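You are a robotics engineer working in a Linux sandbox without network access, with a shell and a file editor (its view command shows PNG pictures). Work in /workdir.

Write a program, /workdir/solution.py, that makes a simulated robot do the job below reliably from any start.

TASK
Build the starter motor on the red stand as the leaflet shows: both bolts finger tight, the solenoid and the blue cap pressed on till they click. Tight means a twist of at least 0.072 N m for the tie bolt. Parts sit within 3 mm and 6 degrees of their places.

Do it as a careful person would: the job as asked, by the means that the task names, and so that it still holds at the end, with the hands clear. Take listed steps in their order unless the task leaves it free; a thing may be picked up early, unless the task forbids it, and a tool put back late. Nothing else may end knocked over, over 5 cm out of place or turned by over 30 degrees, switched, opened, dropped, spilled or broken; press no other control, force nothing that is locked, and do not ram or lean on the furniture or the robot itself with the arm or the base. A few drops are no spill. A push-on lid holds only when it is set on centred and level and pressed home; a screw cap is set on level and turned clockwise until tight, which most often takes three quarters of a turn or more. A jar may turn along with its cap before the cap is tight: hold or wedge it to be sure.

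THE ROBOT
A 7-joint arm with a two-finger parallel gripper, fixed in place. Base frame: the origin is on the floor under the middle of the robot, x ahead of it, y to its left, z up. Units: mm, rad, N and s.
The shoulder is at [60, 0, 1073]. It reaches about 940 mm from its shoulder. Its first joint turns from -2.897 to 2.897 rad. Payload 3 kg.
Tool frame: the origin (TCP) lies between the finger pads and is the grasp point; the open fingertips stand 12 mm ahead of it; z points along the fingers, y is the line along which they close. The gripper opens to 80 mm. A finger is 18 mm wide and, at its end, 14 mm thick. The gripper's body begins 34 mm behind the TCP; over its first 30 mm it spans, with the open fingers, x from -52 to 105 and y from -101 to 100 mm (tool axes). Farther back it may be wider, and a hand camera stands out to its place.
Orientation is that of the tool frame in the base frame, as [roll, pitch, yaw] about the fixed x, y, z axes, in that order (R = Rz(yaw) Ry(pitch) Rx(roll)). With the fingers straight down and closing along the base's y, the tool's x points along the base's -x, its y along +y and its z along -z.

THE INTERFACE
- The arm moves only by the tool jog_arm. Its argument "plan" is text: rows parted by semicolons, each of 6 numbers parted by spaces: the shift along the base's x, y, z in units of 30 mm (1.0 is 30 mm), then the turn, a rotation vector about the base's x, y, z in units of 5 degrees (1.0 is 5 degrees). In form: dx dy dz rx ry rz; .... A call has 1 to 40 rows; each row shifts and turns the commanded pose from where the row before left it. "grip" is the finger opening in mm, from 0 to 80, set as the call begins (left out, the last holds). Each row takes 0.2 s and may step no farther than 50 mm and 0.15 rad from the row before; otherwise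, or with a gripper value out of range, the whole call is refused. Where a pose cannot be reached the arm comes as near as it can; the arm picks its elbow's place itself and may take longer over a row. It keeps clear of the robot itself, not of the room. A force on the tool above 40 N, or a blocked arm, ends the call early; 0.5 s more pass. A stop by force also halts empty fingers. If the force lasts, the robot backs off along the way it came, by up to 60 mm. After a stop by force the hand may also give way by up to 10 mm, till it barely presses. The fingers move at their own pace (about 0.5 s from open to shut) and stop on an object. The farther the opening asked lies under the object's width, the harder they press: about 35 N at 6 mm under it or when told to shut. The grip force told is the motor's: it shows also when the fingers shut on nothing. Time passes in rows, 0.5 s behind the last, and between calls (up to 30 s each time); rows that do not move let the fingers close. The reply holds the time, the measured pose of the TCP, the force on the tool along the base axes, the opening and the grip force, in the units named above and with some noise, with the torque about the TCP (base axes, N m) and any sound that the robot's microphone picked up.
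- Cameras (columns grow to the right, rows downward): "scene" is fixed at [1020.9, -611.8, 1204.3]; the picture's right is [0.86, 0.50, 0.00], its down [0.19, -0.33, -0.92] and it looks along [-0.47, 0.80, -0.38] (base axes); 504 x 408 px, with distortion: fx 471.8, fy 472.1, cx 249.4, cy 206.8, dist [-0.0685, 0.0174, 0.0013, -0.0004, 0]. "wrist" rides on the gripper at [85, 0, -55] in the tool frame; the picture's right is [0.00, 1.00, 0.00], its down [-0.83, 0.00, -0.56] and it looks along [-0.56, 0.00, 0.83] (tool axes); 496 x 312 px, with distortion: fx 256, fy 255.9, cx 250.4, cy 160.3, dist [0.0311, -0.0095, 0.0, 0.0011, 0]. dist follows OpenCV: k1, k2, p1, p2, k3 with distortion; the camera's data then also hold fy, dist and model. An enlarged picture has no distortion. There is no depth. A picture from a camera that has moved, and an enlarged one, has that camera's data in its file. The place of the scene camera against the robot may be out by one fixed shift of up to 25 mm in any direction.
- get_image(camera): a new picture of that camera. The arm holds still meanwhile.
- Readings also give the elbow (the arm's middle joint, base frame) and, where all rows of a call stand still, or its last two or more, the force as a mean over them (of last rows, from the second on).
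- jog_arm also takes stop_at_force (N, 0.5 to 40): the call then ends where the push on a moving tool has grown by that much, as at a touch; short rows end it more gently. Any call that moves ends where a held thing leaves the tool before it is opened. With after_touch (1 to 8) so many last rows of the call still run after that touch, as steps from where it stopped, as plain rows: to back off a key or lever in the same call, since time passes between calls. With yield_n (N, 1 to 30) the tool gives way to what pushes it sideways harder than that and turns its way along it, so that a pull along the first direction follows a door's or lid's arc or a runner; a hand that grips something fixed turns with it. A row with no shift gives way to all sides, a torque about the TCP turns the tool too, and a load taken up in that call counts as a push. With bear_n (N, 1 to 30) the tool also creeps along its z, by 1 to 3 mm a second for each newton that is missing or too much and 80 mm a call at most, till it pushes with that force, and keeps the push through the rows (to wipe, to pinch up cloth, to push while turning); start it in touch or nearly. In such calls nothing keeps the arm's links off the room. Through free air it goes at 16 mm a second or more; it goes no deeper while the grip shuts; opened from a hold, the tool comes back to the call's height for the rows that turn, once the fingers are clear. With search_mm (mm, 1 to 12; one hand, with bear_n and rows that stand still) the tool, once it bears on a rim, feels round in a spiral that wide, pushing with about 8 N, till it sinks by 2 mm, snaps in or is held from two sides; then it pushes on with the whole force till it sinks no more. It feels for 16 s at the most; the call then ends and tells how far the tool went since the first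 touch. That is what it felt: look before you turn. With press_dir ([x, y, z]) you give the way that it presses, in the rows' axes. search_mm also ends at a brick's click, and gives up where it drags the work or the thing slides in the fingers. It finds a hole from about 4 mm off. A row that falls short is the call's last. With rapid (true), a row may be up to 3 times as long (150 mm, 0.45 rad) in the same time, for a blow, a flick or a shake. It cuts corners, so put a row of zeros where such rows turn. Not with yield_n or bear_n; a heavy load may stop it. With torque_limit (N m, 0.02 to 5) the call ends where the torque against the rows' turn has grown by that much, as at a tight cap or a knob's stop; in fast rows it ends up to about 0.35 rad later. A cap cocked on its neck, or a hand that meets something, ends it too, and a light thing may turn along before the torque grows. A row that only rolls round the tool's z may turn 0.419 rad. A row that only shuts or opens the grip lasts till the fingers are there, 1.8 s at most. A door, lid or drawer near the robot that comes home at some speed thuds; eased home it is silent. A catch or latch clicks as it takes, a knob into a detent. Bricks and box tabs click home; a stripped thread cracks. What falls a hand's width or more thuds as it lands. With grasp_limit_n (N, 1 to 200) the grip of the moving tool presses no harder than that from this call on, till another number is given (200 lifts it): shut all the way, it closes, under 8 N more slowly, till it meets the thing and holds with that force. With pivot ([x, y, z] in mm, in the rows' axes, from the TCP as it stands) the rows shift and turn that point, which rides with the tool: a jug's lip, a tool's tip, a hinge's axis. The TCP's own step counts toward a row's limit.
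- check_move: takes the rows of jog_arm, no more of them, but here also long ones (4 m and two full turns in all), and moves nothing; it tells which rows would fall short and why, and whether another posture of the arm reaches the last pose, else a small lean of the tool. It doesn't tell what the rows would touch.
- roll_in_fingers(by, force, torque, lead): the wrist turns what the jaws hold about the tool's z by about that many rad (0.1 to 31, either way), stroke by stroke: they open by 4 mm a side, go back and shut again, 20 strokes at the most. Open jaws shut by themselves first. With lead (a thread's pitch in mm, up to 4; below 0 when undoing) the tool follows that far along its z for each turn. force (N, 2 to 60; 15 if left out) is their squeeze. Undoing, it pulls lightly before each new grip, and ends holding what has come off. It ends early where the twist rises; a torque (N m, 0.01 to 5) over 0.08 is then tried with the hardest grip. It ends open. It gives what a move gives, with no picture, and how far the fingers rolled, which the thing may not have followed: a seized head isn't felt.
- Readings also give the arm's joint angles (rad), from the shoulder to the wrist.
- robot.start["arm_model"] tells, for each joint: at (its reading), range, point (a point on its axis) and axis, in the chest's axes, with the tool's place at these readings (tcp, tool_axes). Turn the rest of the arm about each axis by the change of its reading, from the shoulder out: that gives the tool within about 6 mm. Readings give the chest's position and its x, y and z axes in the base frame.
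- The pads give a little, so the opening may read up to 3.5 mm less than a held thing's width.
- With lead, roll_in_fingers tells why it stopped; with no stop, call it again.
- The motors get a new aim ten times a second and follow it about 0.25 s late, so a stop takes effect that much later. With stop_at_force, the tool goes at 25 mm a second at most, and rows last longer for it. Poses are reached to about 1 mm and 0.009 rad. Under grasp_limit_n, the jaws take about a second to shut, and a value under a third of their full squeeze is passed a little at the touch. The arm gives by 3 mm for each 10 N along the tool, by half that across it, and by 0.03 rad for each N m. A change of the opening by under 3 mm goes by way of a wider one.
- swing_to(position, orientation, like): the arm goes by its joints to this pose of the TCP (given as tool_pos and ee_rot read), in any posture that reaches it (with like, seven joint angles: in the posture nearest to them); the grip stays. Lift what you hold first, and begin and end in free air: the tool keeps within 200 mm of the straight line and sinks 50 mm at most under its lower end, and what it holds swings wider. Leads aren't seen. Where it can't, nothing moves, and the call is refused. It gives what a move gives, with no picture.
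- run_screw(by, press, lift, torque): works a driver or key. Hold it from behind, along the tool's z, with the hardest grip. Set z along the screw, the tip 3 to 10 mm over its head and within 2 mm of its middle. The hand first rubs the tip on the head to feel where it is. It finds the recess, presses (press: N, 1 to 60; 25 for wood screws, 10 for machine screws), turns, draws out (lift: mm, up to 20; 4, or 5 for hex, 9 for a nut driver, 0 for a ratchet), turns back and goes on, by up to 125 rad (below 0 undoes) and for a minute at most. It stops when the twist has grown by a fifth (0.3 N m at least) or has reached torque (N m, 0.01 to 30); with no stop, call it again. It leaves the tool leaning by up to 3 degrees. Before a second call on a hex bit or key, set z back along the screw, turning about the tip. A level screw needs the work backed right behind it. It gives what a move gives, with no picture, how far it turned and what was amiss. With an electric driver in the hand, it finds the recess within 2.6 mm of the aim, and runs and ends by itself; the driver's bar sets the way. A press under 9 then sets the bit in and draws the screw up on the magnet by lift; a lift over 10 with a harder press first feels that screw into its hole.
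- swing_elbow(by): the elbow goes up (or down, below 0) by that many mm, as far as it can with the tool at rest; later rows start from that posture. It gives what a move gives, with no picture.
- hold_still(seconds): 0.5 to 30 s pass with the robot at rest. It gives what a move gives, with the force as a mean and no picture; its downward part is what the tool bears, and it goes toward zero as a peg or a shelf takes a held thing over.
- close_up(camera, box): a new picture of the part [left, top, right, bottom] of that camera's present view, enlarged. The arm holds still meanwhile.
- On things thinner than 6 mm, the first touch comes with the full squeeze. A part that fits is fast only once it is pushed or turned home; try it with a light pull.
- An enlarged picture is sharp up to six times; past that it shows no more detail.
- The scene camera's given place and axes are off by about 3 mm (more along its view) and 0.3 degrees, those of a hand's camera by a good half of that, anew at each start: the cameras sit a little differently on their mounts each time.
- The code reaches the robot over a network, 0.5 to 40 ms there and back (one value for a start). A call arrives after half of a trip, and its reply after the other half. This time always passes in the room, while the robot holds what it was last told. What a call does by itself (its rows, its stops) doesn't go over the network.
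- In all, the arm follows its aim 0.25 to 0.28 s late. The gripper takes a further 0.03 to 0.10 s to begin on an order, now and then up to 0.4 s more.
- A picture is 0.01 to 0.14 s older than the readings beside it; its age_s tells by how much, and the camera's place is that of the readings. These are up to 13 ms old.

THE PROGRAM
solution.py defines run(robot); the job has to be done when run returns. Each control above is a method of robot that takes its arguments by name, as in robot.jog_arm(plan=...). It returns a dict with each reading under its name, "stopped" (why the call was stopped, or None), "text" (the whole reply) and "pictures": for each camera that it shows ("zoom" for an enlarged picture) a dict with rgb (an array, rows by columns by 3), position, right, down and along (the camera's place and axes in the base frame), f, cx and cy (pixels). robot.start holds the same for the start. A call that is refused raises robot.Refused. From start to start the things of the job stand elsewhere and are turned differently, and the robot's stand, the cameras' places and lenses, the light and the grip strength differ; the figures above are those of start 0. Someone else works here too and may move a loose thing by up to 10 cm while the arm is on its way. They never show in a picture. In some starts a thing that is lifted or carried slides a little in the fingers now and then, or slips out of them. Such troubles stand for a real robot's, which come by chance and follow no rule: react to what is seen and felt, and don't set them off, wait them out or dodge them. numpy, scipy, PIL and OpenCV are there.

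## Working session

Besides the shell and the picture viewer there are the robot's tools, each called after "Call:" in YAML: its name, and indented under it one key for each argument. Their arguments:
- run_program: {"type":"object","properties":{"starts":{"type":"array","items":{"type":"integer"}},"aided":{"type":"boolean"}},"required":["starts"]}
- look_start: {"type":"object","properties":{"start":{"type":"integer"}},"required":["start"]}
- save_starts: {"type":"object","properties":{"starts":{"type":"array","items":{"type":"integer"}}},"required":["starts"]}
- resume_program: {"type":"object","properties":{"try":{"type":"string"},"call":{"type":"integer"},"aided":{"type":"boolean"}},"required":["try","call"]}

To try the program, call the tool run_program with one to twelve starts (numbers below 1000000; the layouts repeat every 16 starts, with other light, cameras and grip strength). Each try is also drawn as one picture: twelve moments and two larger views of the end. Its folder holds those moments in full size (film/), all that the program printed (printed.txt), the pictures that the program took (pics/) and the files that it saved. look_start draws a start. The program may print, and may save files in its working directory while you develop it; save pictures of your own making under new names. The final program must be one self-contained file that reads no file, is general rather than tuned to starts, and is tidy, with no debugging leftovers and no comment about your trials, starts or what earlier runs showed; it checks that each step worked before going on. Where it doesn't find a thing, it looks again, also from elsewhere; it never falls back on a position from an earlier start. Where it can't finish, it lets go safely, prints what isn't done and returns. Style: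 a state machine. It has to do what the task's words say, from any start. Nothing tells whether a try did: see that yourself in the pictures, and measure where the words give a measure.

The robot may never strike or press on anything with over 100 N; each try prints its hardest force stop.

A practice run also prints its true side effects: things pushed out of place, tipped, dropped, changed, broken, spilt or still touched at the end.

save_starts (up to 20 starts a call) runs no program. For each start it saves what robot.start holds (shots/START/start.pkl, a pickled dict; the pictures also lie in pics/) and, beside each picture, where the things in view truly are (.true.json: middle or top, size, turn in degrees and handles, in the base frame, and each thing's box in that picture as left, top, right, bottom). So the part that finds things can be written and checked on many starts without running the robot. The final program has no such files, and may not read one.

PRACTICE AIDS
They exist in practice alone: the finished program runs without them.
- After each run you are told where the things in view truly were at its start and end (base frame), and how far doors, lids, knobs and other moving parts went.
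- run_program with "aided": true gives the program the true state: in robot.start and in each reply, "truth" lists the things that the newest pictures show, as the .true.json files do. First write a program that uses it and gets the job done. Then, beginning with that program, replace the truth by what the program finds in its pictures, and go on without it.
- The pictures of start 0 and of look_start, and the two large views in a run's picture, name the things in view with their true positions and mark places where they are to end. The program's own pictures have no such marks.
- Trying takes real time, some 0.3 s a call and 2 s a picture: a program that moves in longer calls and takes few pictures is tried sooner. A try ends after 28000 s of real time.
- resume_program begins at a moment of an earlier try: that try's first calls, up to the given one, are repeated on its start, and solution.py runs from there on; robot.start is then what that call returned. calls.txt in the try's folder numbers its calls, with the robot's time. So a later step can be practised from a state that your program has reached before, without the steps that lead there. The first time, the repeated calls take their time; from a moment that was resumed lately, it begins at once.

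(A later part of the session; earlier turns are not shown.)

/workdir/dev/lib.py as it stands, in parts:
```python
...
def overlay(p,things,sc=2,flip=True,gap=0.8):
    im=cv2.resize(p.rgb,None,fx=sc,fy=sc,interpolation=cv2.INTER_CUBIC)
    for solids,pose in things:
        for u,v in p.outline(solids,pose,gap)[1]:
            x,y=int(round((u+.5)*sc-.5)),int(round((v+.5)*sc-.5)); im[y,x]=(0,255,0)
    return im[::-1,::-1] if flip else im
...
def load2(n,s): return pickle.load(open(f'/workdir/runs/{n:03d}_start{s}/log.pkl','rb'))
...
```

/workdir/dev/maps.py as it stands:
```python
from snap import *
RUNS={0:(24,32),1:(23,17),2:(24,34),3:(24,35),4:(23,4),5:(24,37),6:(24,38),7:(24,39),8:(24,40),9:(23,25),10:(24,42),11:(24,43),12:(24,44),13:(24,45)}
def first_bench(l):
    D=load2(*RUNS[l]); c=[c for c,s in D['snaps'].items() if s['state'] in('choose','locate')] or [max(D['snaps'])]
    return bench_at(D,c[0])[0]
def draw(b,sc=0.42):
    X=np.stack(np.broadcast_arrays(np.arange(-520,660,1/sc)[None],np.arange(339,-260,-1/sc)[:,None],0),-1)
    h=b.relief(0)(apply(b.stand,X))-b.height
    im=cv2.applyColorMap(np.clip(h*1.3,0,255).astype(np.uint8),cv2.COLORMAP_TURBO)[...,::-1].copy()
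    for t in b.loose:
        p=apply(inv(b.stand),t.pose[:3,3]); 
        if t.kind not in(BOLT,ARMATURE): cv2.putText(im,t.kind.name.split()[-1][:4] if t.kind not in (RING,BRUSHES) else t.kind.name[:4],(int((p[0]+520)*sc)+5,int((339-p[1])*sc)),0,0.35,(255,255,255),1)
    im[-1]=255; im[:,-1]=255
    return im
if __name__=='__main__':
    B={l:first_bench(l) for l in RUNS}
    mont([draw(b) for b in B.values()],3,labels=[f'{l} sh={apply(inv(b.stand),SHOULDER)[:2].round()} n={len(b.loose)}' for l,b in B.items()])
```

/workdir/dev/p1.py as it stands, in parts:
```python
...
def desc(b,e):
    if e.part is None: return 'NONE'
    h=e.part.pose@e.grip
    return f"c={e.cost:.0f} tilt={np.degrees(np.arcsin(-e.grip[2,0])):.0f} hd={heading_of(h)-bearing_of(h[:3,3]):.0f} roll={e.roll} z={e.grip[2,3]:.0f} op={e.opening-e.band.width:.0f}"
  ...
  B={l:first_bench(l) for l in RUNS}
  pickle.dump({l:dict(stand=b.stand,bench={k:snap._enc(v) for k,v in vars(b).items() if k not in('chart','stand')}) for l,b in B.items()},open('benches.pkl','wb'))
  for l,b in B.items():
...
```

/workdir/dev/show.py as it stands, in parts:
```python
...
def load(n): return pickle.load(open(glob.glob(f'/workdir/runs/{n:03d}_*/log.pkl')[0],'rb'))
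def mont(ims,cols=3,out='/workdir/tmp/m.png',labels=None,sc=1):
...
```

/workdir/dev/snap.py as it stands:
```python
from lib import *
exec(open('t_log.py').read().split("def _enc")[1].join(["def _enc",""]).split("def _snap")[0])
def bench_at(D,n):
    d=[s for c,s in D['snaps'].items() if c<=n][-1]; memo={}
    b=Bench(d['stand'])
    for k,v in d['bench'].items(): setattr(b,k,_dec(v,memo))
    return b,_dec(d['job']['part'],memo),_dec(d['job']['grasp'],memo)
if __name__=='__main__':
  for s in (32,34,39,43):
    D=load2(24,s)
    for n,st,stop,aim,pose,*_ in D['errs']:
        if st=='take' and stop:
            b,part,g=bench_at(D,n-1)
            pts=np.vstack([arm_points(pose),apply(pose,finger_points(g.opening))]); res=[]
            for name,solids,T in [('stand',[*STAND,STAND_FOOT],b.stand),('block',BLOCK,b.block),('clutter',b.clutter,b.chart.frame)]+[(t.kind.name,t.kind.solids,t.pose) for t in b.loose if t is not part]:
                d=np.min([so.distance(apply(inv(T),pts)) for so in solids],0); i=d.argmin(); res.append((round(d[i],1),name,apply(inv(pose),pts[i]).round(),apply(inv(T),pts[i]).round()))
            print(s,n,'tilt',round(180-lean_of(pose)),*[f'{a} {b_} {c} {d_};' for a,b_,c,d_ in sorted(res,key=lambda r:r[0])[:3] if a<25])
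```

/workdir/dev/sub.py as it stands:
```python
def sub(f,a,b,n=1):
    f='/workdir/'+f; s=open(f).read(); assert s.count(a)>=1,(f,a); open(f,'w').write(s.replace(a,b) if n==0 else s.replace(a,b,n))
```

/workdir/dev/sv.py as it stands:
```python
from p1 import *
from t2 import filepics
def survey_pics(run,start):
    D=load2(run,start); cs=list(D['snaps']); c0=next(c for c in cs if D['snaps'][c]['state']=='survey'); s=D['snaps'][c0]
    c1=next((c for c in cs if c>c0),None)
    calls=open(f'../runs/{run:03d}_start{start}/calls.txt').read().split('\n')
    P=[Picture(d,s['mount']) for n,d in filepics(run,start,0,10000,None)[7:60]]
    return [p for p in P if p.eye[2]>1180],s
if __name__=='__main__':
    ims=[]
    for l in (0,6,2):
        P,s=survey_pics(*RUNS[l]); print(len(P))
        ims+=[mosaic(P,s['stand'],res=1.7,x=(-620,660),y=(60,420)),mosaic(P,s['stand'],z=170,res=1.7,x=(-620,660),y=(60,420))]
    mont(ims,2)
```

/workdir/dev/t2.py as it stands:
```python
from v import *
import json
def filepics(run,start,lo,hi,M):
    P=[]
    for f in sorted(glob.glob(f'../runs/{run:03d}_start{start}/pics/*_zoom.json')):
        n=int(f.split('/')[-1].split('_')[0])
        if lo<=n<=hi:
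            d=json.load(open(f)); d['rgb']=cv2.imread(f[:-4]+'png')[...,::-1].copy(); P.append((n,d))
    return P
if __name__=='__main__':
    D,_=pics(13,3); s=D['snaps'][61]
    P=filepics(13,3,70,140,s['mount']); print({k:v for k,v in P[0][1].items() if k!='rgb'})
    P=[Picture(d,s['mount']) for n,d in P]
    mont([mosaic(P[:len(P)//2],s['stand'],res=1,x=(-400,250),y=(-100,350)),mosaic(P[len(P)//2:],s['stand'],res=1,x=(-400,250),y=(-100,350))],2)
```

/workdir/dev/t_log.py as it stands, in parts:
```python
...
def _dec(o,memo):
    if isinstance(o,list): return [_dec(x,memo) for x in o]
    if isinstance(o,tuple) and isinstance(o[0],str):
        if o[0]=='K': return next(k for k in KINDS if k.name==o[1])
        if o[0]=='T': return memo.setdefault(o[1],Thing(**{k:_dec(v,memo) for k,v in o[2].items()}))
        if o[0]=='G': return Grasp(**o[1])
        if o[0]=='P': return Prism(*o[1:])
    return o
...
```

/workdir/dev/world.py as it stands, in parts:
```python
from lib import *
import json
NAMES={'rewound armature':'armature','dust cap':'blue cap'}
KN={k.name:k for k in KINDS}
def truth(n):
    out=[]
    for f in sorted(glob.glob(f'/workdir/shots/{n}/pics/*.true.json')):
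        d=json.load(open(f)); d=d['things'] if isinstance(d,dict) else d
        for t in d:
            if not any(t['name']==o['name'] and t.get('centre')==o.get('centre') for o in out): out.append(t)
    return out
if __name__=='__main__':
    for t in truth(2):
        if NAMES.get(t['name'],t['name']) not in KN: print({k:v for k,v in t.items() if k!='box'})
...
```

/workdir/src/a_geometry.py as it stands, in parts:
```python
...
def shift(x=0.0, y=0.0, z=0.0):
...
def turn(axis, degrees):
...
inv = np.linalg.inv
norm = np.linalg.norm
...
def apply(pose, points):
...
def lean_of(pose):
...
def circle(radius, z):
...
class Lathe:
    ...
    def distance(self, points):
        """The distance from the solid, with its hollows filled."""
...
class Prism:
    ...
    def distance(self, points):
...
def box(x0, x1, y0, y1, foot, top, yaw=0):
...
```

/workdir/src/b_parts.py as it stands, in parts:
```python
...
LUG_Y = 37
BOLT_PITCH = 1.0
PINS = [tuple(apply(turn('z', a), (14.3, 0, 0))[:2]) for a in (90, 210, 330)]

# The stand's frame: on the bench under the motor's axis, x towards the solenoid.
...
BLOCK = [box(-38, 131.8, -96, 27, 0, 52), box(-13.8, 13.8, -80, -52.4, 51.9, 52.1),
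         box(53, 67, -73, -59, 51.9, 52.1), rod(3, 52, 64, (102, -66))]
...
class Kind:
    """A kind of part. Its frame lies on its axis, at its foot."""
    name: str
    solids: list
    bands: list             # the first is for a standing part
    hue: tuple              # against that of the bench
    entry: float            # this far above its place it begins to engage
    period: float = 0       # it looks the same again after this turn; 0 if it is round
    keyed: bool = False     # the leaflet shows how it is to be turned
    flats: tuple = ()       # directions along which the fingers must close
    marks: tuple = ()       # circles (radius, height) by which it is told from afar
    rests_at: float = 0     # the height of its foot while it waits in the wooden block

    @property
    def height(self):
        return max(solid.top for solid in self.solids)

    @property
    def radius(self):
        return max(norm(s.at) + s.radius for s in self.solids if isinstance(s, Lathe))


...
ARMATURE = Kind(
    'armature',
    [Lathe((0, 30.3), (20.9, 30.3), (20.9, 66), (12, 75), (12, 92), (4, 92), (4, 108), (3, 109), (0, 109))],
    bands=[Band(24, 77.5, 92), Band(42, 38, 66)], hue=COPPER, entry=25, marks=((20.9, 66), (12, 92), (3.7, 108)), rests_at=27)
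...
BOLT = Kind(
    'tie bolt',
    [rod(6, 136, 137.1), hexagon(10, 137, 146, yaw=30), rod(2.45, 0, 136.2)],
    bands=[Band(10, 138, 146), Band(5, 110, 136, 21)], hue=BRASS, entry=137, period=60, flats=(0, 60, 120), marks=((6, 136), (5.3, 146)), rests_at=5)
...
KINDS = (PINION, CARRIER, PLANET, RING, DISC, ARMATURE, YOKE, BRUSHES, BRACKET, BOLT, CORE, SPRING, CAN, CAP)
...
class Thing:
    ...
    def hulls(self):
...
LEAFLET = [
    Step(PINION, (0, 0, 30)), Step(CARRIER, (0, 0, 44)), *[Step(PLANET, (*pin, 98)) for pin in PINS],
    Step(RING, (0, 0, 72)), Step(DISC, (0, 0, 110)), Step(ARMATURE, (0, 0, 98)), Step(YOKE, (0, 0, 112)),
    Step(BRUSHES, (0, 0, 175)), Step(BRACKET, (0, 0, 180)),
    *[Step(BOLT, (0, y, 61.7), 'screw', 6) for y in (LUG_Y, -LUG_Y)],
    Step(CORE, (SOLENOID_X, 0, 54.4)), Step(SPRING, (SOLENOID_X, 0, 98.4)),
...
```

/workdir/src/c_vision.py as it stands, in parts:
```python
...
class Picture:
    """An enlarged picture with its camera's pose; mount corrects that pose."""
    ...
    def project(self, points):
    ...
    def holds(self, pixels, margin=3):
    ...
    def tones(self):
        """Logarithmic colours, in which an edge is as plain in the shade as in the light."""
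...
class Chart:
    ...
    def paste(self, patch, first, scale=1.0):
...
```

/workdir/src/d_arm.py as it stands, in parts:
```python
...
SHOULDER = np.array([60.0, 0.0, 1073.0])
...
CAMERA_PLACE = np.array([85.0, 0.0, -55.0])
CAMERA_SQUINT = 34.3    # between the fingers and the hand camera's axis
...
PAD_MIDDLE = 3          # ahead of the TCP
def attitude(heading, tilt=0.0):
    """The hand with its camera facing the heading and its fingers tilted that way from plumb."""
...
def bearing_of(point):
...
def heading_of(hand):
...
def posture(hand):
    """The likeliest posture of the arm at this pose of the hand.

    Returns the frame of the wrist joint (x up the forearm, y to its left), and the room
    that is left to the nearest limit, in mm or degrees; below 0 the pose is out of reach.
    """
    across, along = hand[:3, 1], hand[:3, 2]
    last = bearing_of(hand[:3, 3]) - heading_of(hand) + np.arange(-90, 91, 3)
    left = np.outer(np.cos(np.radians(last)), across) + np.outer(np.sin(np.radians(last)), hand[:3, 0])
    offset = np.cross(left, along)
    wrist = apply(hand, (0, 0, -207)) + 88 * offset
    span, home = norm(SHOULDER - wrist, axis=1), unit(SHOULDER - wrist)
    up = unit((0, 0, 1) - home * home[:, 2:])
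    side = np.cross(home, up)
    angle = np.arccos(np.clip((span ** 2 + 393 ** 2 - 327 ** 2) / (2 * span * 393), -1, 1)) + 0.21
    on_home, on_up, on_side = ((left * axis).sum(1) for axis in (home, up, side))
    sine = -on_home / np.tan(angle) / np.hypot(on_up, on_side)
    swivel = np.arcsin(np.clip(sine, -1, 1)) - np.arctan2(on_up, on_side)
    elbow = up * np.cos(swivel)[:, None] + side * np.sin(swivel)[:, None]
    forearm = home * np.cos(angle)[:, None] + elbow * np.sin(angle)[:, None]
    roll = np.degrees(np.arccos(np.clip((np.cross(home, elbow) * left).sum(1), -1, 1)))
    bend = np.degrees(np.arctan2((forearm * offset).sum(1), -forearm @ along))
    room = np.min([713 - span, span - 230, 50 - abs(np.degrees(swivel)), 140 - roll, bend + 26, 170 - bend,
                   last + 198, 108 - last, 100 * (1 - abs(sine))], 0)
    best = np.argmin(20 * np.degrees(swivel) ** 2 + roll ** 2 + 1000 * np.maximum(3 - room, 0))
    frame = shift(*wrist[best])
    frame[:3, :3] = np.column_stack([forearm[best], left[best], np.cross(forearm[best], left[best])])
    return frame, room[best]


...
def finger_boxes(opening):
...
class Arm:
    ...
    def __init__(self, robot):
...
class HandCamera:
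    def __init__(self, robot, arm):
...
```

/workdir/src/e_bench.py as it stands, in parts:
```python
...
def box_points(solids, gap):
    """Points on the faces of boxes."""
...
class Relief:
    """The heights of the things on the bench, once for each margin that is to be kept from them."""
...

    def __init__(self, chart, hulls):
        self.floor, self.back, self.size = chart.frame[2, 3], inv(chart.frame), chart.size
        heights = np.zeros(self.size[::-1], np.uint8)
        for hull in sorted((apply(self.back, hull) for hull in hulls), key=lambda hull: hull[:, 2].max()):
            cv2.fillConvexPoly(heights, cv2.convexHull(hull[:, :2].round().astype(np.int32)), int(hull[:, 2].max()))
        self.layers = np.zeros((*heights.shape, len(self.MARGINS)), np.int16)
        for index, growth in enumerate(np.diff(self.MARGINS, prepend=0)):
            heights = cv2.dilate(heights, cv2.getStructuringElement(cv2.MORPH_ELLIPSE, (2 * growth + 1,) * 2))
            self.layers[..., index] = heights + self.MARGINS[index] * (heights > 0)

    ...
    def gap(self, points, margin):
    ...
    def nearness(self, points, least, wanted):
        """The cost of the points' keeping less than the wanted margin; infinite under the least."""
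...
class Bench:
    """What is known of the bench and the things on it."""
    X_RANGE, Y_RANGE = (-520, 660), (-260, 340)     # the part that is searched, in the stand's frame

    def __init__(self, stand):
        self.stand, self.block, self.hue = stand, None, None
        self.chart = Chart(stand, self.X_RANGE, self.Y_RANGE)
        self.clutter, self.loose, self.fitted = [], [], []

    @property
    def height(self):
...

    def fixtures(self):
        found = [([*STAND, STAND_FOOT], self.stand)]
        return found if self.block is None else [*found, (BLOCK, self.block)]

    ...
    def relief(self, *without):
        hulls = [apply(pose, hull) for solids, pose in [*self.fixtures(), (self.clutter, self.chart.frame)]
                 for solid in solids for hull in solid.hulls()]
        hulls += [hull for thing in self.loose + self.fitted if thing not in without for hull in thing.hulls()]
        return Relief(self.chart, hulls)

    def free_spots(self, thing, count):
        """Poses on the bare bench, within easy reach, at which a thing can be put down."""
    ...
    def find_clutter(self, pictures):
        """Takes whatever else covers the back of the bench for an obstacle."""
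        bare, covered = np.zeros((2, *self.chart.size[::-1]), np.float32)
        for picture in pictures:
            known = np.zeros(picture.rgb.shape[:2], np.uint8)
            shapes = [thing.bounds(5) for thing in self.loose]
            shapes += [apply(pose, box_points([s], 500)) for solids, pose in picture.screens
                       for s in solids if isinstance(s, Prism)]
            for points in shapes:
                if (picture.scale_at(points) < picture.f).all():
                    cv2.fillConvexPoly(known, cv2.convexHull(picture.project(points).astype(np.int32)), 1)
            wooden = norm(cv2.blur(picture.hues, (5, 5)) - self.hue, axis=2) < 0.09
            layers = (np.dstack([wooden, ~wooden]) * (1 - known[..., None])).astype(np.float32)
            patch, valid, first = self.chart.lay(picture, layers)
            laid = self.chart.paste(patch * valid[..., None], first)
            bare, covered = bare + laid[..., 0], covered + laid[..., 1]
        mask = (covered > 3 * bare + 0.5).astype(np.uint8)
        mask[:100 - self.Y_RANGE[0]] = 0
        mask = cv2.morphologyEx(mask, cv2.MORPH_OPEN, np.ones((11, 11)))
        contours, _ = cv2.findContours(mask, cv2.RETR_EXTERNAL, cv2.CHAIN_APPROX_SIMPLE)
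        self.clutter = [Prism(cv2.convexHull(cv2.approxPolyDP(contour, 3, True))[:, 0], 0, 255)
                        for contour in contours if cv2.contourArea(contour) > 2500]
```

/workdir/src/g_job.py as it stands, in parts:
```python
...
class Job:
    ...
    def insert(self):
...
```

```bash
cd /workdir/dev && cat > q2.py <<'E'
from p1 import *
import collections
R=collections.defaultdict(list)
for l,(r,s) in RUNS.items():
    P=load2(r,s)['pics']
    for a,b,c in zip(P,P[1:],P[2:]):
        if a['state']=='approach' and b['state']=='take' and c['state']=='check_grip':
            n,A=a['fits'][-1]; _,B=b['fits'][-1]; _,C=c['fits'][-1]; k=next(k for k in KINDS if k.name==n); N=shift(z=k.bands[0].low+4)
            A,B,C=(inv(b['hand'])@A@N)[:3,3],(inv(b['hand'])@B@N)[:3,3],(inv(c['hand'])@C@N)[:3,3]
            R[n].append([B[0]-A[0],C[0]-A[0],C[2]-A[2],C[1]])
for n,v in R.items():
    v=np.array(v); print(f'{n:15s}',len(v),'mean',v.mean(0),'sd',v.std(0),'max',abs(v).max(0))
E
python3 q2.py
```

```text
pinion drive    13 mean [-0.24 -0.13  0.26  0.09] sd [0.22 0.25 0.17 0.45] max [0.59 0.51 0.71 0.78]
planet carrier  11 mean [0.34 0.23 0.09 0.28] sd [0.22 0.34 0.3  0.62] max [0.67 0.7  0.94 1.09]
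planet gear     27 mean [-0.01  0.09  0.09  0.2 ] sd [0.29 1.23 0.75 0.56] max [0.61 6.01 2.67 1.32]
ring gear       5 mean [-0.03  0.09 -0.15 -0.16] sd [0.18 0.32 0.18 0.4 ] max [0.29 0.46 0.51 0.55]
bearing disc    4 mean [-0.06 -0.36  0.31  0.01] sd [0.2  0.53 0.39 0.52] max [0.32 1.26 0.97 0.79]
armature        4 mean [-0.01 -0.04  0.    0.08] sd [0.4  0.35 0.09 0.45] max [0.57 0.57 0.15 0.65]
field yoke      4 mean [-0.11  0.06  1.38  0.12] sd [0.26 0.27 2.11 0.56] max [0.42 0.37 5.03 0.87]
brush ring      4 mean [ 0.07 -1.11  0.76 -0.03] sd [0.24 1.79 1.19 0.34] max [0.31 4.2  2.82 0.44]
rear bracket    7 mean [-0.15 -0.25  0.03  0.17] sd [0.1  0.32 0.16 0.38] max [0.29 0.56 0.29 0.71]
tie bolt        6 mean [0.24 0.21 0.02 0.15] sd [0.31 0.31 0.1  0.42] max [0.55 0.55 0.2  0.74]
solenoid core   2 mean [-0.31 -0.42 -0.01  0.18] sd [0.47 0.33 0.36 0.46] max [0.78 0.75 0.37 0.63]
return spring   1 mean [-0.45 -0.51  0.13  0.68] sd [0. 0. 0. 0.] max [0.45 0.51 0.13 0.68]
solenoid can    1 mean [-0.49 -3.03  1.51 -0.05] sd [0. 0. 0. 0.] max [0.49 3.03 1.51 0.05]
blue cap        1 mean [-0.08 -0.42 -0.12  0.59] sd [0. 0. 0. 0.] max [0.08 0.42 0.12 0.59]
```

```bash
cd /workdir && python3 - <<'E'
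import sys,re; sys.path.insert(0,'dev')
from sub import sub
f='src/e_bench.py'
sub(f,'''    def __init__(self, chart, hulls):
        self.floor, self.back, self.size = chart.frame[2, 3], inv(chart.frame), chart.size
        heights = np.zeros(self.size[::-1], np.uint8)
''','''    def __init__(self, chart, clutter, hulls):
        self.floor, self.back, self.size = chart.frame[2, 3], inv(chart.frame), chart.size
        heights = clutter.copy()
''')
sub(f,'''        self.clutter, self.loose, self.fitted = [], [], []
''','''        self.clutter = np.zeros(self.chart.size[::-1], np.uint8)    # heights, on the chart
        self.loose, self.fitted = [], []
''')
sub(f,'''        hulls = [apply(pose, hull) for solids, pose in [*self.fixtures(), (self.clutter, self.chart.frame)]
                 for solid in solids for hull in solid.hulls()]
''','''        hulls = [apply(pose, hull) for solids, pose in self.fixtures() for solid in solids for hull in solid.hulls()]
''')
sub(f,'Relief(self.chart, hulls)','Relief(self.chart, self.clutter, hulls)')
sub(f,'X_RANGE, Y_RANGE = (-520, 660), (-260, 340) ','X_RANGE, Y_RANGE = (-560, 660), (-260, 400) ')
s=open(f).read(); a=s.index("        contours, _ = cv2.findContours")
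s=s[:a]+'''        depth = np.maximum.accumulate(mask).cumsum(0)
        front = mask * (depth < 20)
        upright = (front * (covered - 2 * pale)).sum(0) > 0
        self.clutter = np.where(upright, 200 * (depth > 0), np.minimum(LEAFLET_SLOPE * depth, 255)).astype(np.uint8)


'''
s=s.replace("bare, covered = np.zeros((2, *self.chart.size[::-1]), np.float32)","votes = 0")
s=s.replace('''            layers = (np.dstack([wooden, ~wooden]) * (1 - known[..., None])).astype(np.float32)
''','''            light = picture.tones[..., 2] > self.wood[2] - 0.15
            layers = (np.dstack([wooden, ~wooden, ~wooden & light]) * (1 - known[..., None])).astype(np.float32)
''')
s=s.replace('''            laid = self.chart.paste(patch * valid[..., None], first)
            bare, covered = bare + laid[..., 0], covered + laid[..., 1]
''','''            votes = votes + self.chart.paste(patch * valid[..., None], first)
        bare, covered, pale = np.moveaxis(votes, 2, 0)
''')
s=s.replace('"""Takes whatever else covers the back of the bench for an obstacle."""','"""Takes whatever else covers the back of the bench for an obstacle; the pale leaflet leans back."""')
s=s.replace("self.stand, self.block, self.hue = stand, None, None","self.stand, self.block, self.wood = stand, None, None")
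s=s.replace('''    def fixtures(self):''','''    @property
    def hue(self):
        return -np.diff(self.wood)

    def fixtures(self):''')
open(f,'w').write(s)
sub('src/b_parts.py','BOLT_PITCH = 1.0\n','BOLT_PITCH = 1.0\nLEAFLET_SLOPE = 2.0\n')
E
cat > src/f_plan.py <<'E'
# ---------------------------------------------------------------------------- planning

# The hand's body, the box on its back, the camera, the camera's stalk and the wrist.
HAND_POINTS = box_points([box(-19, 19, -101, 101, -100, -34), box(-25, 25, -85, 85, -100, -38),
                          box(-52, -21, -19, 19, -100, -56), box(74, 118, -16, 16, -95, -52),
                          box(21, 74, -7, 7, -105, -72), box(-45, 45, -95, 105, -170, -100)], 9)
FOREARM_POINTS = np.array([
    *[(x, y, z) for x, z, _ in circle(52, 0) for y in range(-50, 131, 20)],
    *[(x, y, z) for x in range(20, 300, 20) for y in np.linspace(-55, 135 - x / 4, 9) for z in (-55, 55)]])


@cache
def finger_points(opening):
    return box_points(finger_boxes(opening), 4)


def arm_points(hand):
    return np.vstack([apply(hand, HAND_POINTS), apply(posture(hand)[0], FOREARM_POINTS)])


def lean_cost(lean):
    return lean / 16 + (lean / 35) ** 2


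def finger_cost(relief, hand, opening):
    return relief.nearness(apply(hand, finger_points(opening)), 0, 5) / 2


def arm_cost(relief, hand):
    """How awkward this pose of the hand is; infinite if it is out of reach or touches something."""
    for points in (HAND_POINTS[::23], HAND_POINTS):
        body = apply(hand, points)
        cost = 2 * relief.nearness(body, 2, 16)
        if cost == np.inf or body[:, 2].min() < relief.floor + 4 or norm(apply(hand, (0, 0, -207)) - SHOULDER) > 805:
            return np.inf
    wrist, room = posture(hand)
    cost += 2 * relief.nearness(apply(wrist, FOREARM_POINTS), 7, 32) if room > 0 else np.inf
    aside = heading_of(hand) - bearing_of(hand[:3, 3])
    return cost + max(0, 25 - room) / 10 + lean_cost(180 - lean_of(hand)) + ((aside - 20) / 80) ** 2


@dataclass
class Grip:
    cost: float
    band: Band
    hand: np.ndarray    # its pose in the part's frame


@cache
def grips_on(kind, standing):
    """The ways in which the fingers can hold a part, closing along its y."""
    found = []
    offsets = (0,) if standing else (0, -3, 3, -5, 5, -6, 6, -7, 7, -8, 8)
    for band in kind.bands[:1 if standing else None]:
        for tilt, share, offset in itertools.product(range(-90, 91, 5), (0, 0.5, 1), offsets):
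            corner = 9 * abs(turn('y', tilt)[0]).sum()
            height = band.low + share * (band.high - band.low - 4) + corner
            hand = shift(offset, 0, height) @ attitude(0, tilt) @ shift(z=-PAD_MIDDLE)
            axis = apply(inv(hand), [(0, 0, z) for z in np.arange(band.low, band.high, 0.5)])
            contact = (abs(axis - (0, 0, PAD_MIDDLE)) < 9).all(1).sum() / 2
            around = apply(hand, np.vstack([HAND_POINTS, finger_points(band.width + 1)]))
            if contact >= 3 and min(solid.distance(around).min() for solid in kind.solids) > 0:
                x, _, z = inv(hand)[:3, 3] - CAMERA_PLACE
                foot_in_view = abs(np.degrees(np.arctan2(-x, z)) - CAMERA_SQUINT) < 30
                cost = 20 / contact + 2 * share + tilt % 2 + abs(offset) / 3 + 8 * (not foot_in_view)
                found.append(Grip(cost, band, hand))
    return found


@dataclass
class Errand:
    """A plan to take a part and to set it down."""
    cost: float = np.inf
    part: Thing = None
    band: Band = None
    grip: np.ndarray = None     # the hand's pose in the part's frame
    roll: float = 0             # the hand takes the part this much askew
    opening: float = 0          # of the fingers as they come down
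    place: np.ndarray = None    # the part's pose at the end
    places: list = None         # all that would have done
    final: bool = False         # whether they are on the motor


def plan_errand(relief, part, places, final=False):
    """The grip that serves best both for taking a part and for setting it at one of the places."""
    kind, known = part.kind, {}

    def placing_cost(hand, band):
        key = band.width, *hand.round(2).flat
        if key not in known:
            hand = shift(z=band.drop * final) @ hand
            known[key] = arm_cost(relief, hand) + finger_cost(relief, hand, band.width + 6)
        return known[key]

    if not part.stands:
        headings = [(0, np.degrees(np.arctan2(part.pose[2, 1], part.pose[2, 0])) + side) for side in (0, 180)]
    elif kind.flats:
        headings = [(0, flat + side) for flat in kind.flats for side in (-90, 90)]
    else:
        headings = [(4 * bool(heading % 15), heading) for heading in range(0, 360, 5)]
    options = []
    for grip, (odd, heading) in itertools.product(grips_on(kind, part.stands), headings):
        hand = turn('z', heading) @ grip.hand
        if (lean := 180 - lean_of(part.pose @ hand)) < 62:
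            options += [(grip.cost + odd + abs(roll), lean_cost(lean), grip.band, hand, roll)
                        for roll in ((0, -6, 6, -12, 12) if part.stands and not kind.rests_at else (0,))]
    best = Errand()
    for cost, leaning, band, hand, roll in sorted(options, key=lambda option: sum(option[:2])):
        if 2 * (cost + leaning) > best.cost:
            break
        taking = part.pose @ hand @ turn('x', roll)
        if (cost := cost + arm_cost(relief, taking)) < best.cost:
            cost, opening = min((cost + finger_cost(relief, taking, band.width + play) + 12 / play, band.width + play)
                                for play in (14, 6))
            for place in places if cost < best.cost else ():
                if (total := cost + placing_cost(place @ hand, band)) < best.cost:
                    best = Errand(total, part, band, hand, roll, opening, place, places, final)
    return best


E
sed -i 's/713 - span/716 - span/' src/d_arm.py
cat > dev/mkb.py <<'E'
from sv import *
out={}
for l in RUNS:
    D=load2(*RUNS[l]); c=([c for c,s in D['snaps'].items() if s['state'] in('choose','locate')] or [max(D['snaps'])])[0]; d=D['snaps'][c]
    b=Bench(d['stand']); b.block=d['bench']['block']; b.loose=snap._dec(d['bench']['loose'],{})
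    P,s=survey_pics(*RUNS[l]); 
    b.wood=np.median(Picture(filepics(*RUNS[l],0,20,None)[1][1]).tones.reshape(-1,3),0)
    for p in P: p.screens+=b.fixtures()
    b.find_clutter(P); out[l]=(b.stand,b.block,[(t.kind.name,t.pose) for t in b.loose],b.clutter)
pickle.dump(out,open('benches.pkl','wb'))
E
cd dev; python3 - <<'E'
from sub import sub
s=open('/workdir/dev/maps.py').read(); a=s.index('def first_bench'); b=s.index('def draw')
s=s[:a]+'''KN={k.name:k for k in KINDS}
def first_bench(l):
    S,B,L,C=pickle.load(open('/workdir/dev/benches.pkl','rb'))[l]; b=Bench(S); b.block=B; b.clutter=C; b.loose=[Thing(KN[n],T) for n,T in L]; return b
'''+s[b:]
s=s.replace("h=b.relief(0)(apply(b.stand,X))-b.height","h=-b.relief().gap(apply(b.stand,X),0)")
open('/workdir/dev/maps.py','w').write(s)
s=open('p1.py').read(); s='\n'.join(l for l in s.split('\n') if 'pickle.dump' not in l); open('p1.py','w').write(s)
E
python3 mkb.py && python3 maps.py && python3 p1.py
```

```text
0 t 9.6
1 t 8.2
2 pinion drive [-322.  126.] r 862.0 c=41 tilt=25 hd=-13 roll=12 z=67 op=14 | via c=39 tilt=25 hd=-13 roll=12 z=63 op=14
2 planet gear [-414.   78.] r 868.0 NONE | via NONE
2 t 14.1
3 t 6.8
4 t 8.7
5 planet gear [-285.  181.] r 783.0 NONE | via NONE
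5 t 9.7
6 t 9.3
7 t 9.5
8 t 8.1
9 t 9.4
10 t 7.5
11 planet gear [28. 87.] r 643.0 c=28 tilt=10 hd=133 roll=-6 z=18 op=14 | via c=24 tilt=10 hd=133 roll=-6 z=18 op=14
11 t 8.4
12 solenoid can [ 16. 129.] r 703.0 c=45 tilt=-20 hd=55 roll=0 z=59 op=14 | via c=11 tilt=-15 hd=37 roll=0 z=58 op=14
12 t 9.0
13 planet gear [-328.  172.] r 795.0 c=27 tilt=5 hd=-27 roll=0 z=18 op=14 | via c=22 tilt=5 hd=-27 roll=0 z=18 op=14
13 t 9.2
```

View /workdir/tmp/m.png

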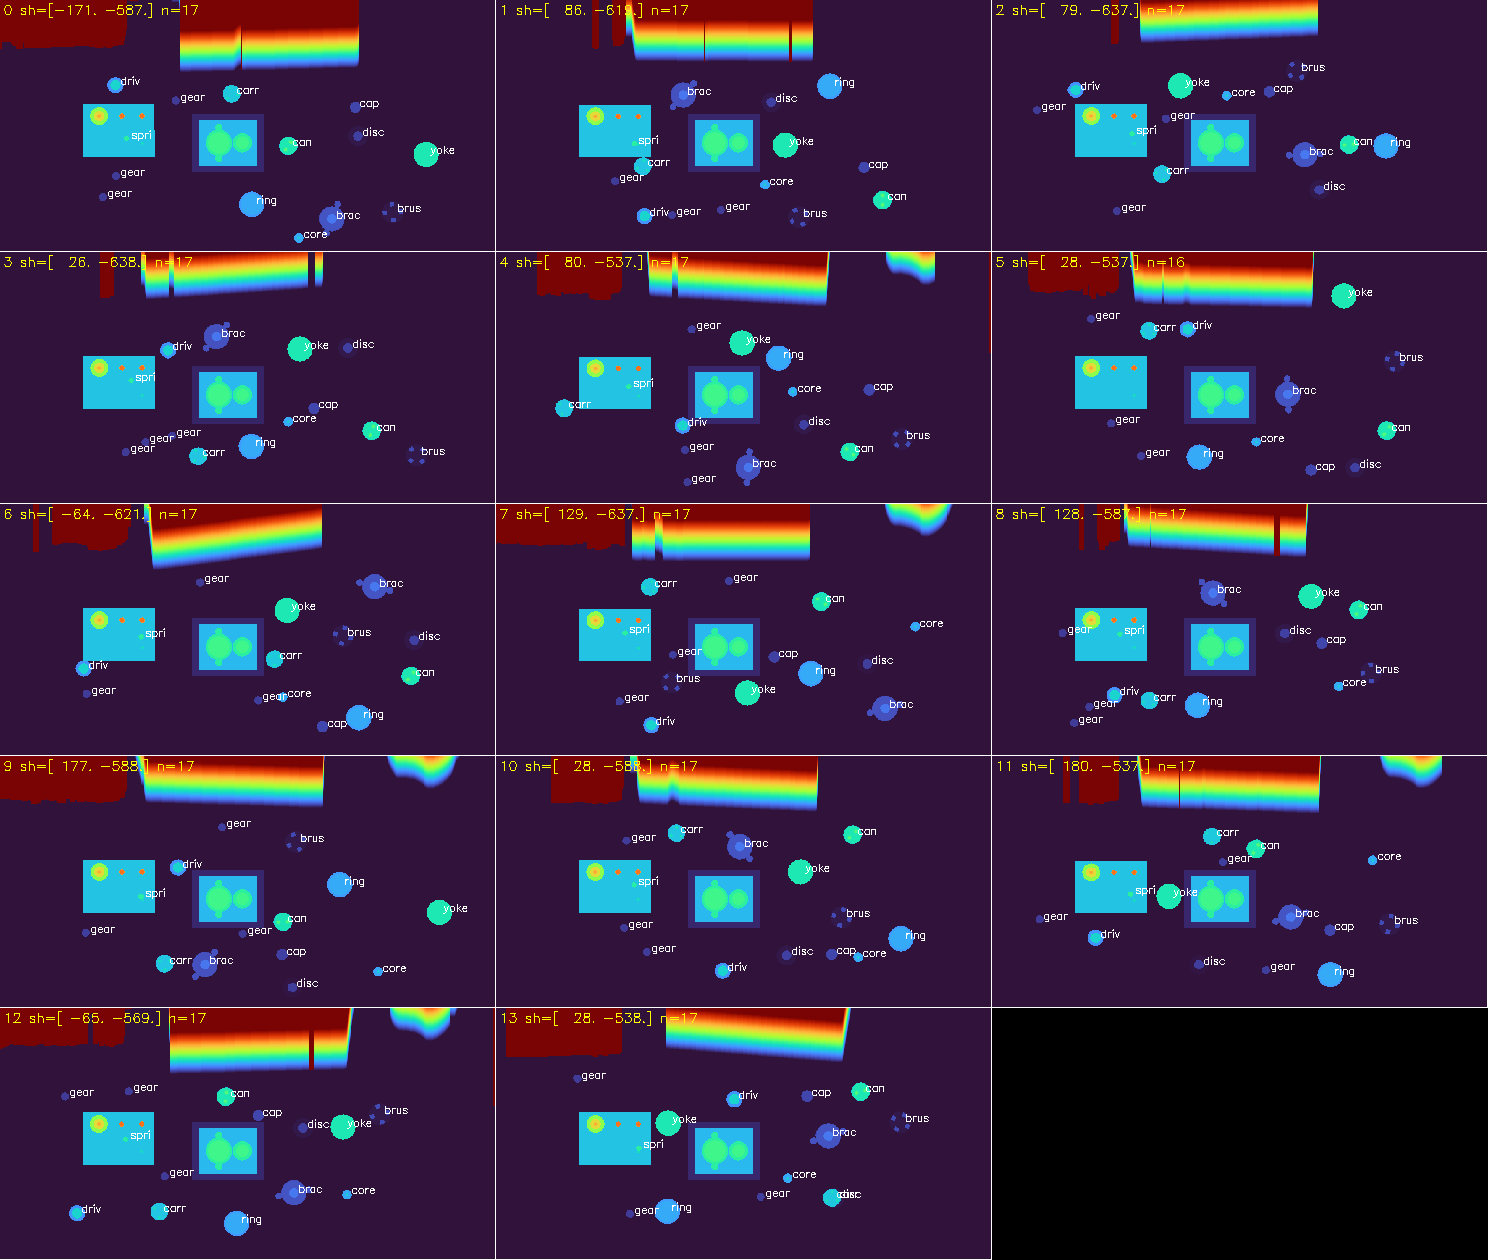

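```bash
cd /workdir/dev && python3 - <<'E'
from world import *
import json
F=[f for f in sorted(glob.glob('/workdir/runs/00[2-7]*/pics/*zoom.json')) if json.load(open(f))['position'][2]>1150 and abs(json.load(open(f))['along'][2])<0.6]
print(len(F),[f[14:] for f in F][:60])
def crop(n,x0,y0,x1,y1):
    im=cv2.imread(glob.glob(f'/workdir/shots/{n}/pics/*scene.png')[0])[y0:y1,x0:x1,::-1]; return cv2.resize(im,(480,400),interpolation=cv2.INTER_CUBIC)
mont([crop(14,110,0,310,166),crop(5,130,10,330,176),crop(0,0,0,200,166)],3)
E
```

```text
12 ['004_start1/pics/008_zoom.json', '004_start1/pics/011_zoom.json', '004_start1/pics/013_zoom.json', '004_start1/pics/016_zoom.json', '005_start1/pics/093_zoom.json', '005_start1/pics/094_zoom.json', '005_start1/pics/096_zoom.json', '005_start1/pics/097_zoom.json', '005_start1/pics/099_zoom.json', '005_start1/pics/100_zoom.json', '006_start1/pics/157_zoom.json', '006_start1/pics/160_zoom.json']
```

View /workdir/tmp/m.png

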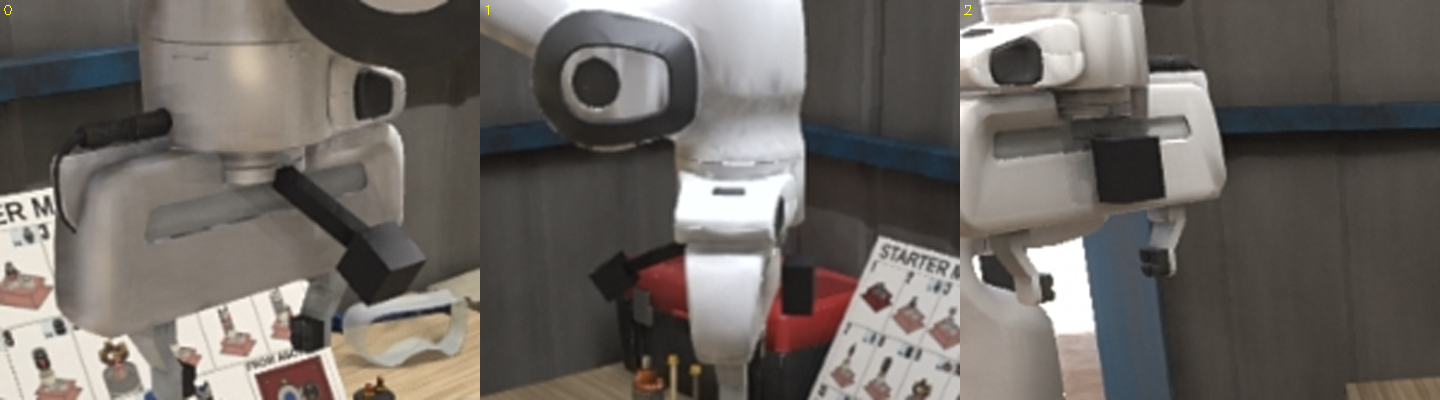

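```bash
cd /workdir/dev && python3 - <<'E'
from sub import sub
sub('src/f_plan.py','''box(21, 74, -7, 7, -105, -72), box(-45, 45, -95, 105, -170, -100)], 9)''','''box(21, 74, -7, 7, -105, -72), box(-45, 45, -35, 25, -200, -105),
                          box(-35, 35, -92, 45, -170, -105), box(-20, 20, 0, 105, -125, -100)], 9)''')
sub('src/f_plan.py',"the camera's stalk and the wrist.","the camera's stalk, the wrist, its handle and its plug.")
sub('src/e_bench.py','''        depth = np.maximum.accumulate(mask).cumsum(0)
        front = mask * (depth < 20)
        upright = (front * (covered - 2 * pale)).sum(0) > 0
''','''        depth = cv2.morphologyEx(np.maximum.accumulate(mask), cv2.MORPH_CLOSE, np.ones((1, 61))).cumsum(0)
        upright = np.convolve((mask * (depth < 20) * (covered - 3 * pale)).sum(0), np.ones(41), 'same') > 0
''')
E
python3 mkb.py; cat > p2.py <<'E'
from p1 import *
def case(l,name,xy):
    b=first_bench(l)
    t=min((t for t in b.loose if t.kind.name==name),key=lambda t:norm(apply(inv(b.stand),t.pose[:3,3])[:2]-xy))
    for st in LEAFLET:
        if st.kind is t.kind: return b,t,st
        o=next(o for o in b.loose if o.kind is st.kind); b.loose.remove(o); o.pose=b.stand@shift(*st.seat); b.fitted.append(o)
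CASES=[(2,'pinion drive',(-322,126)),(2,'planet gear',(-414,78)),(5,'planet gear',(-285,181)),(12,'solenoid can',(16,129))]
if __name__=='__main__':
  for c in CASES:
    b,t,st=case(*c); print(c,'edge',np.argmax(b.clutter[:,c[2][0]+560]>0)-260)
    P=lambda *w:desc(b,plan_errand(b.relief(t,*w),t,[s@turn('z',y) for s in b.free_spots(t,1) for y in range(0,360,30)]))
    print('   as is',P())
    F=lib.FOREARM_POINTS; lib.FOREARM_POINTS=F[:1]*0; print('   no forearm',P()); lib.FOREARM_POINTS=F
    print('   no bolts',P(*[o for o in b.loose if o.kind in(BOLT,)]))
    A=[o for o in b.loose if o.kind is ARMATURE]
    print('   no armature',P(*A))
    for a in A:
        for p in ((0,-66,22),(60,-66,27)):
            a.pose=b.block@shift(*p); print('   armature at',p,P())
E
python3 p2.py
```

```text
(2, 'pinion drive', (-322, 126)) edge -260
   as is c=35 tilt=25 hd=-13 roll=6 z=67 op=14
   no forearm c=35 tilt=25 hd=-13 roll=6 z=67 op=14
   no bolts c=28 tilt=20 hd=32 roll=6 z=67 op=14
   no armature c=10 tilt=20 hd=2 roll=0 z=63 op=14
   armature at (0, -66, 22) c=14 tilt=-20 hd=182 roll=0 z=63 op=14
   armature at (60, -66, 27) c=14 tilt=-20 hd=182 roll=0 z=63 op=14
(2, 'planet gear', (-414, 78)) edge -260
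   as is c=25 tilt=-30 hd=193 roll=0 z=17 op=14
   no forearm c=25 tilt=-30 hd=193 roll=0 z=17 op=14
   no bolts c=25 tilt=-30 hd=193 roll=0 z=17 op=14
   no armature c=25 tilt=-30 hd=193 roll=0 z=17 op=14
   armature at (0, -66, 22) c=46 tilt=-30 hd=193 roll=-6 z=20 op=14
   armature at (60, -66, 27) c=28 tilt=-30 hd=193 roll=0 z=17 op=14
(5, 'planet gear', (-285, 181)) edge 228
   as is NONE
   no forearm c=44 tilt=5 hd=-56 roll=-12 z=21 op=14
   no bolts c=36 tilt=5 hd=4 roll=6 z=18 op=14
   no armature c=39 tilt=5 hd=-6 roll=12 z=21 op=14
   armature at (0, -66, 22) c=39 tilt=5 hd=-6 roll=12 z=21 op=14
   armature at (60, -66, 27) c=39 tilt=5 hd=-6 roll=12 z=21 op=14
(12, 'solenoid can', (16, 129)) edge 187
   as is c=8 tilt=-20 hd=37 roll=0 z=59 op=14
   no forearm c=5 tilt=-10 hd=37 roll=0 z=50 op=14
   no bolts c=8 tilt=-20 hd=37 roll=0 z=59 op=14
   no armature c=8 tilt=-20 hd=37 roll=0 z=59 op=14
```

```bash
cd /workdir/dev && cat > q3.py <<'E'
from sv import *
import json
D=load2(24,37); s=list(D['snaps'].values())[-1]; S=s['stand']
P=[Picture(d,s['mount']) for n,d in filepics(24,37,0,10000,None)]
tgt=apply(S,(-290,235,110))
V=[p for p in P if p.holds(p.project(tgt),10)]; print(len(V))
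V+=[p for p in P if p.holds(p.project(apply(S,(-290,235,20))),40)][:3]
B=[box(-590,-215,235,400,0,160)]
ims=[overlay(p,[(B,S)],1,gap=2) for p in V[:4]]
for n in (5,7):
    d=json.load(open(f'/workdir/shots/{n}/pics/000_scene.json')); im=cv2.imread(f'/workdir/shots/{n}/pics/000_scene.png')[...,::-1].copy()
    K=np.array([[d['f'],0,d['cx']],[0,d['fy'],d['cy']],[0,0,1]]); d['rgb']=cv2.undistort(im,K,np.array(d['dist'])); p=Picture(d); b=first_bench(n)
    o=overlay(p,[(B,b.stand),(BLOCK,b.block)],3,False,gap=4); u,v=(p.project(apply(b.stand,(-300,200,70)))*3).astype(int); u=max(u,248)
    ims.append(o[v-200:v+200,u-248:u+248])
mont(ims,3)
E
python3 q3.py
```

```text
1
```

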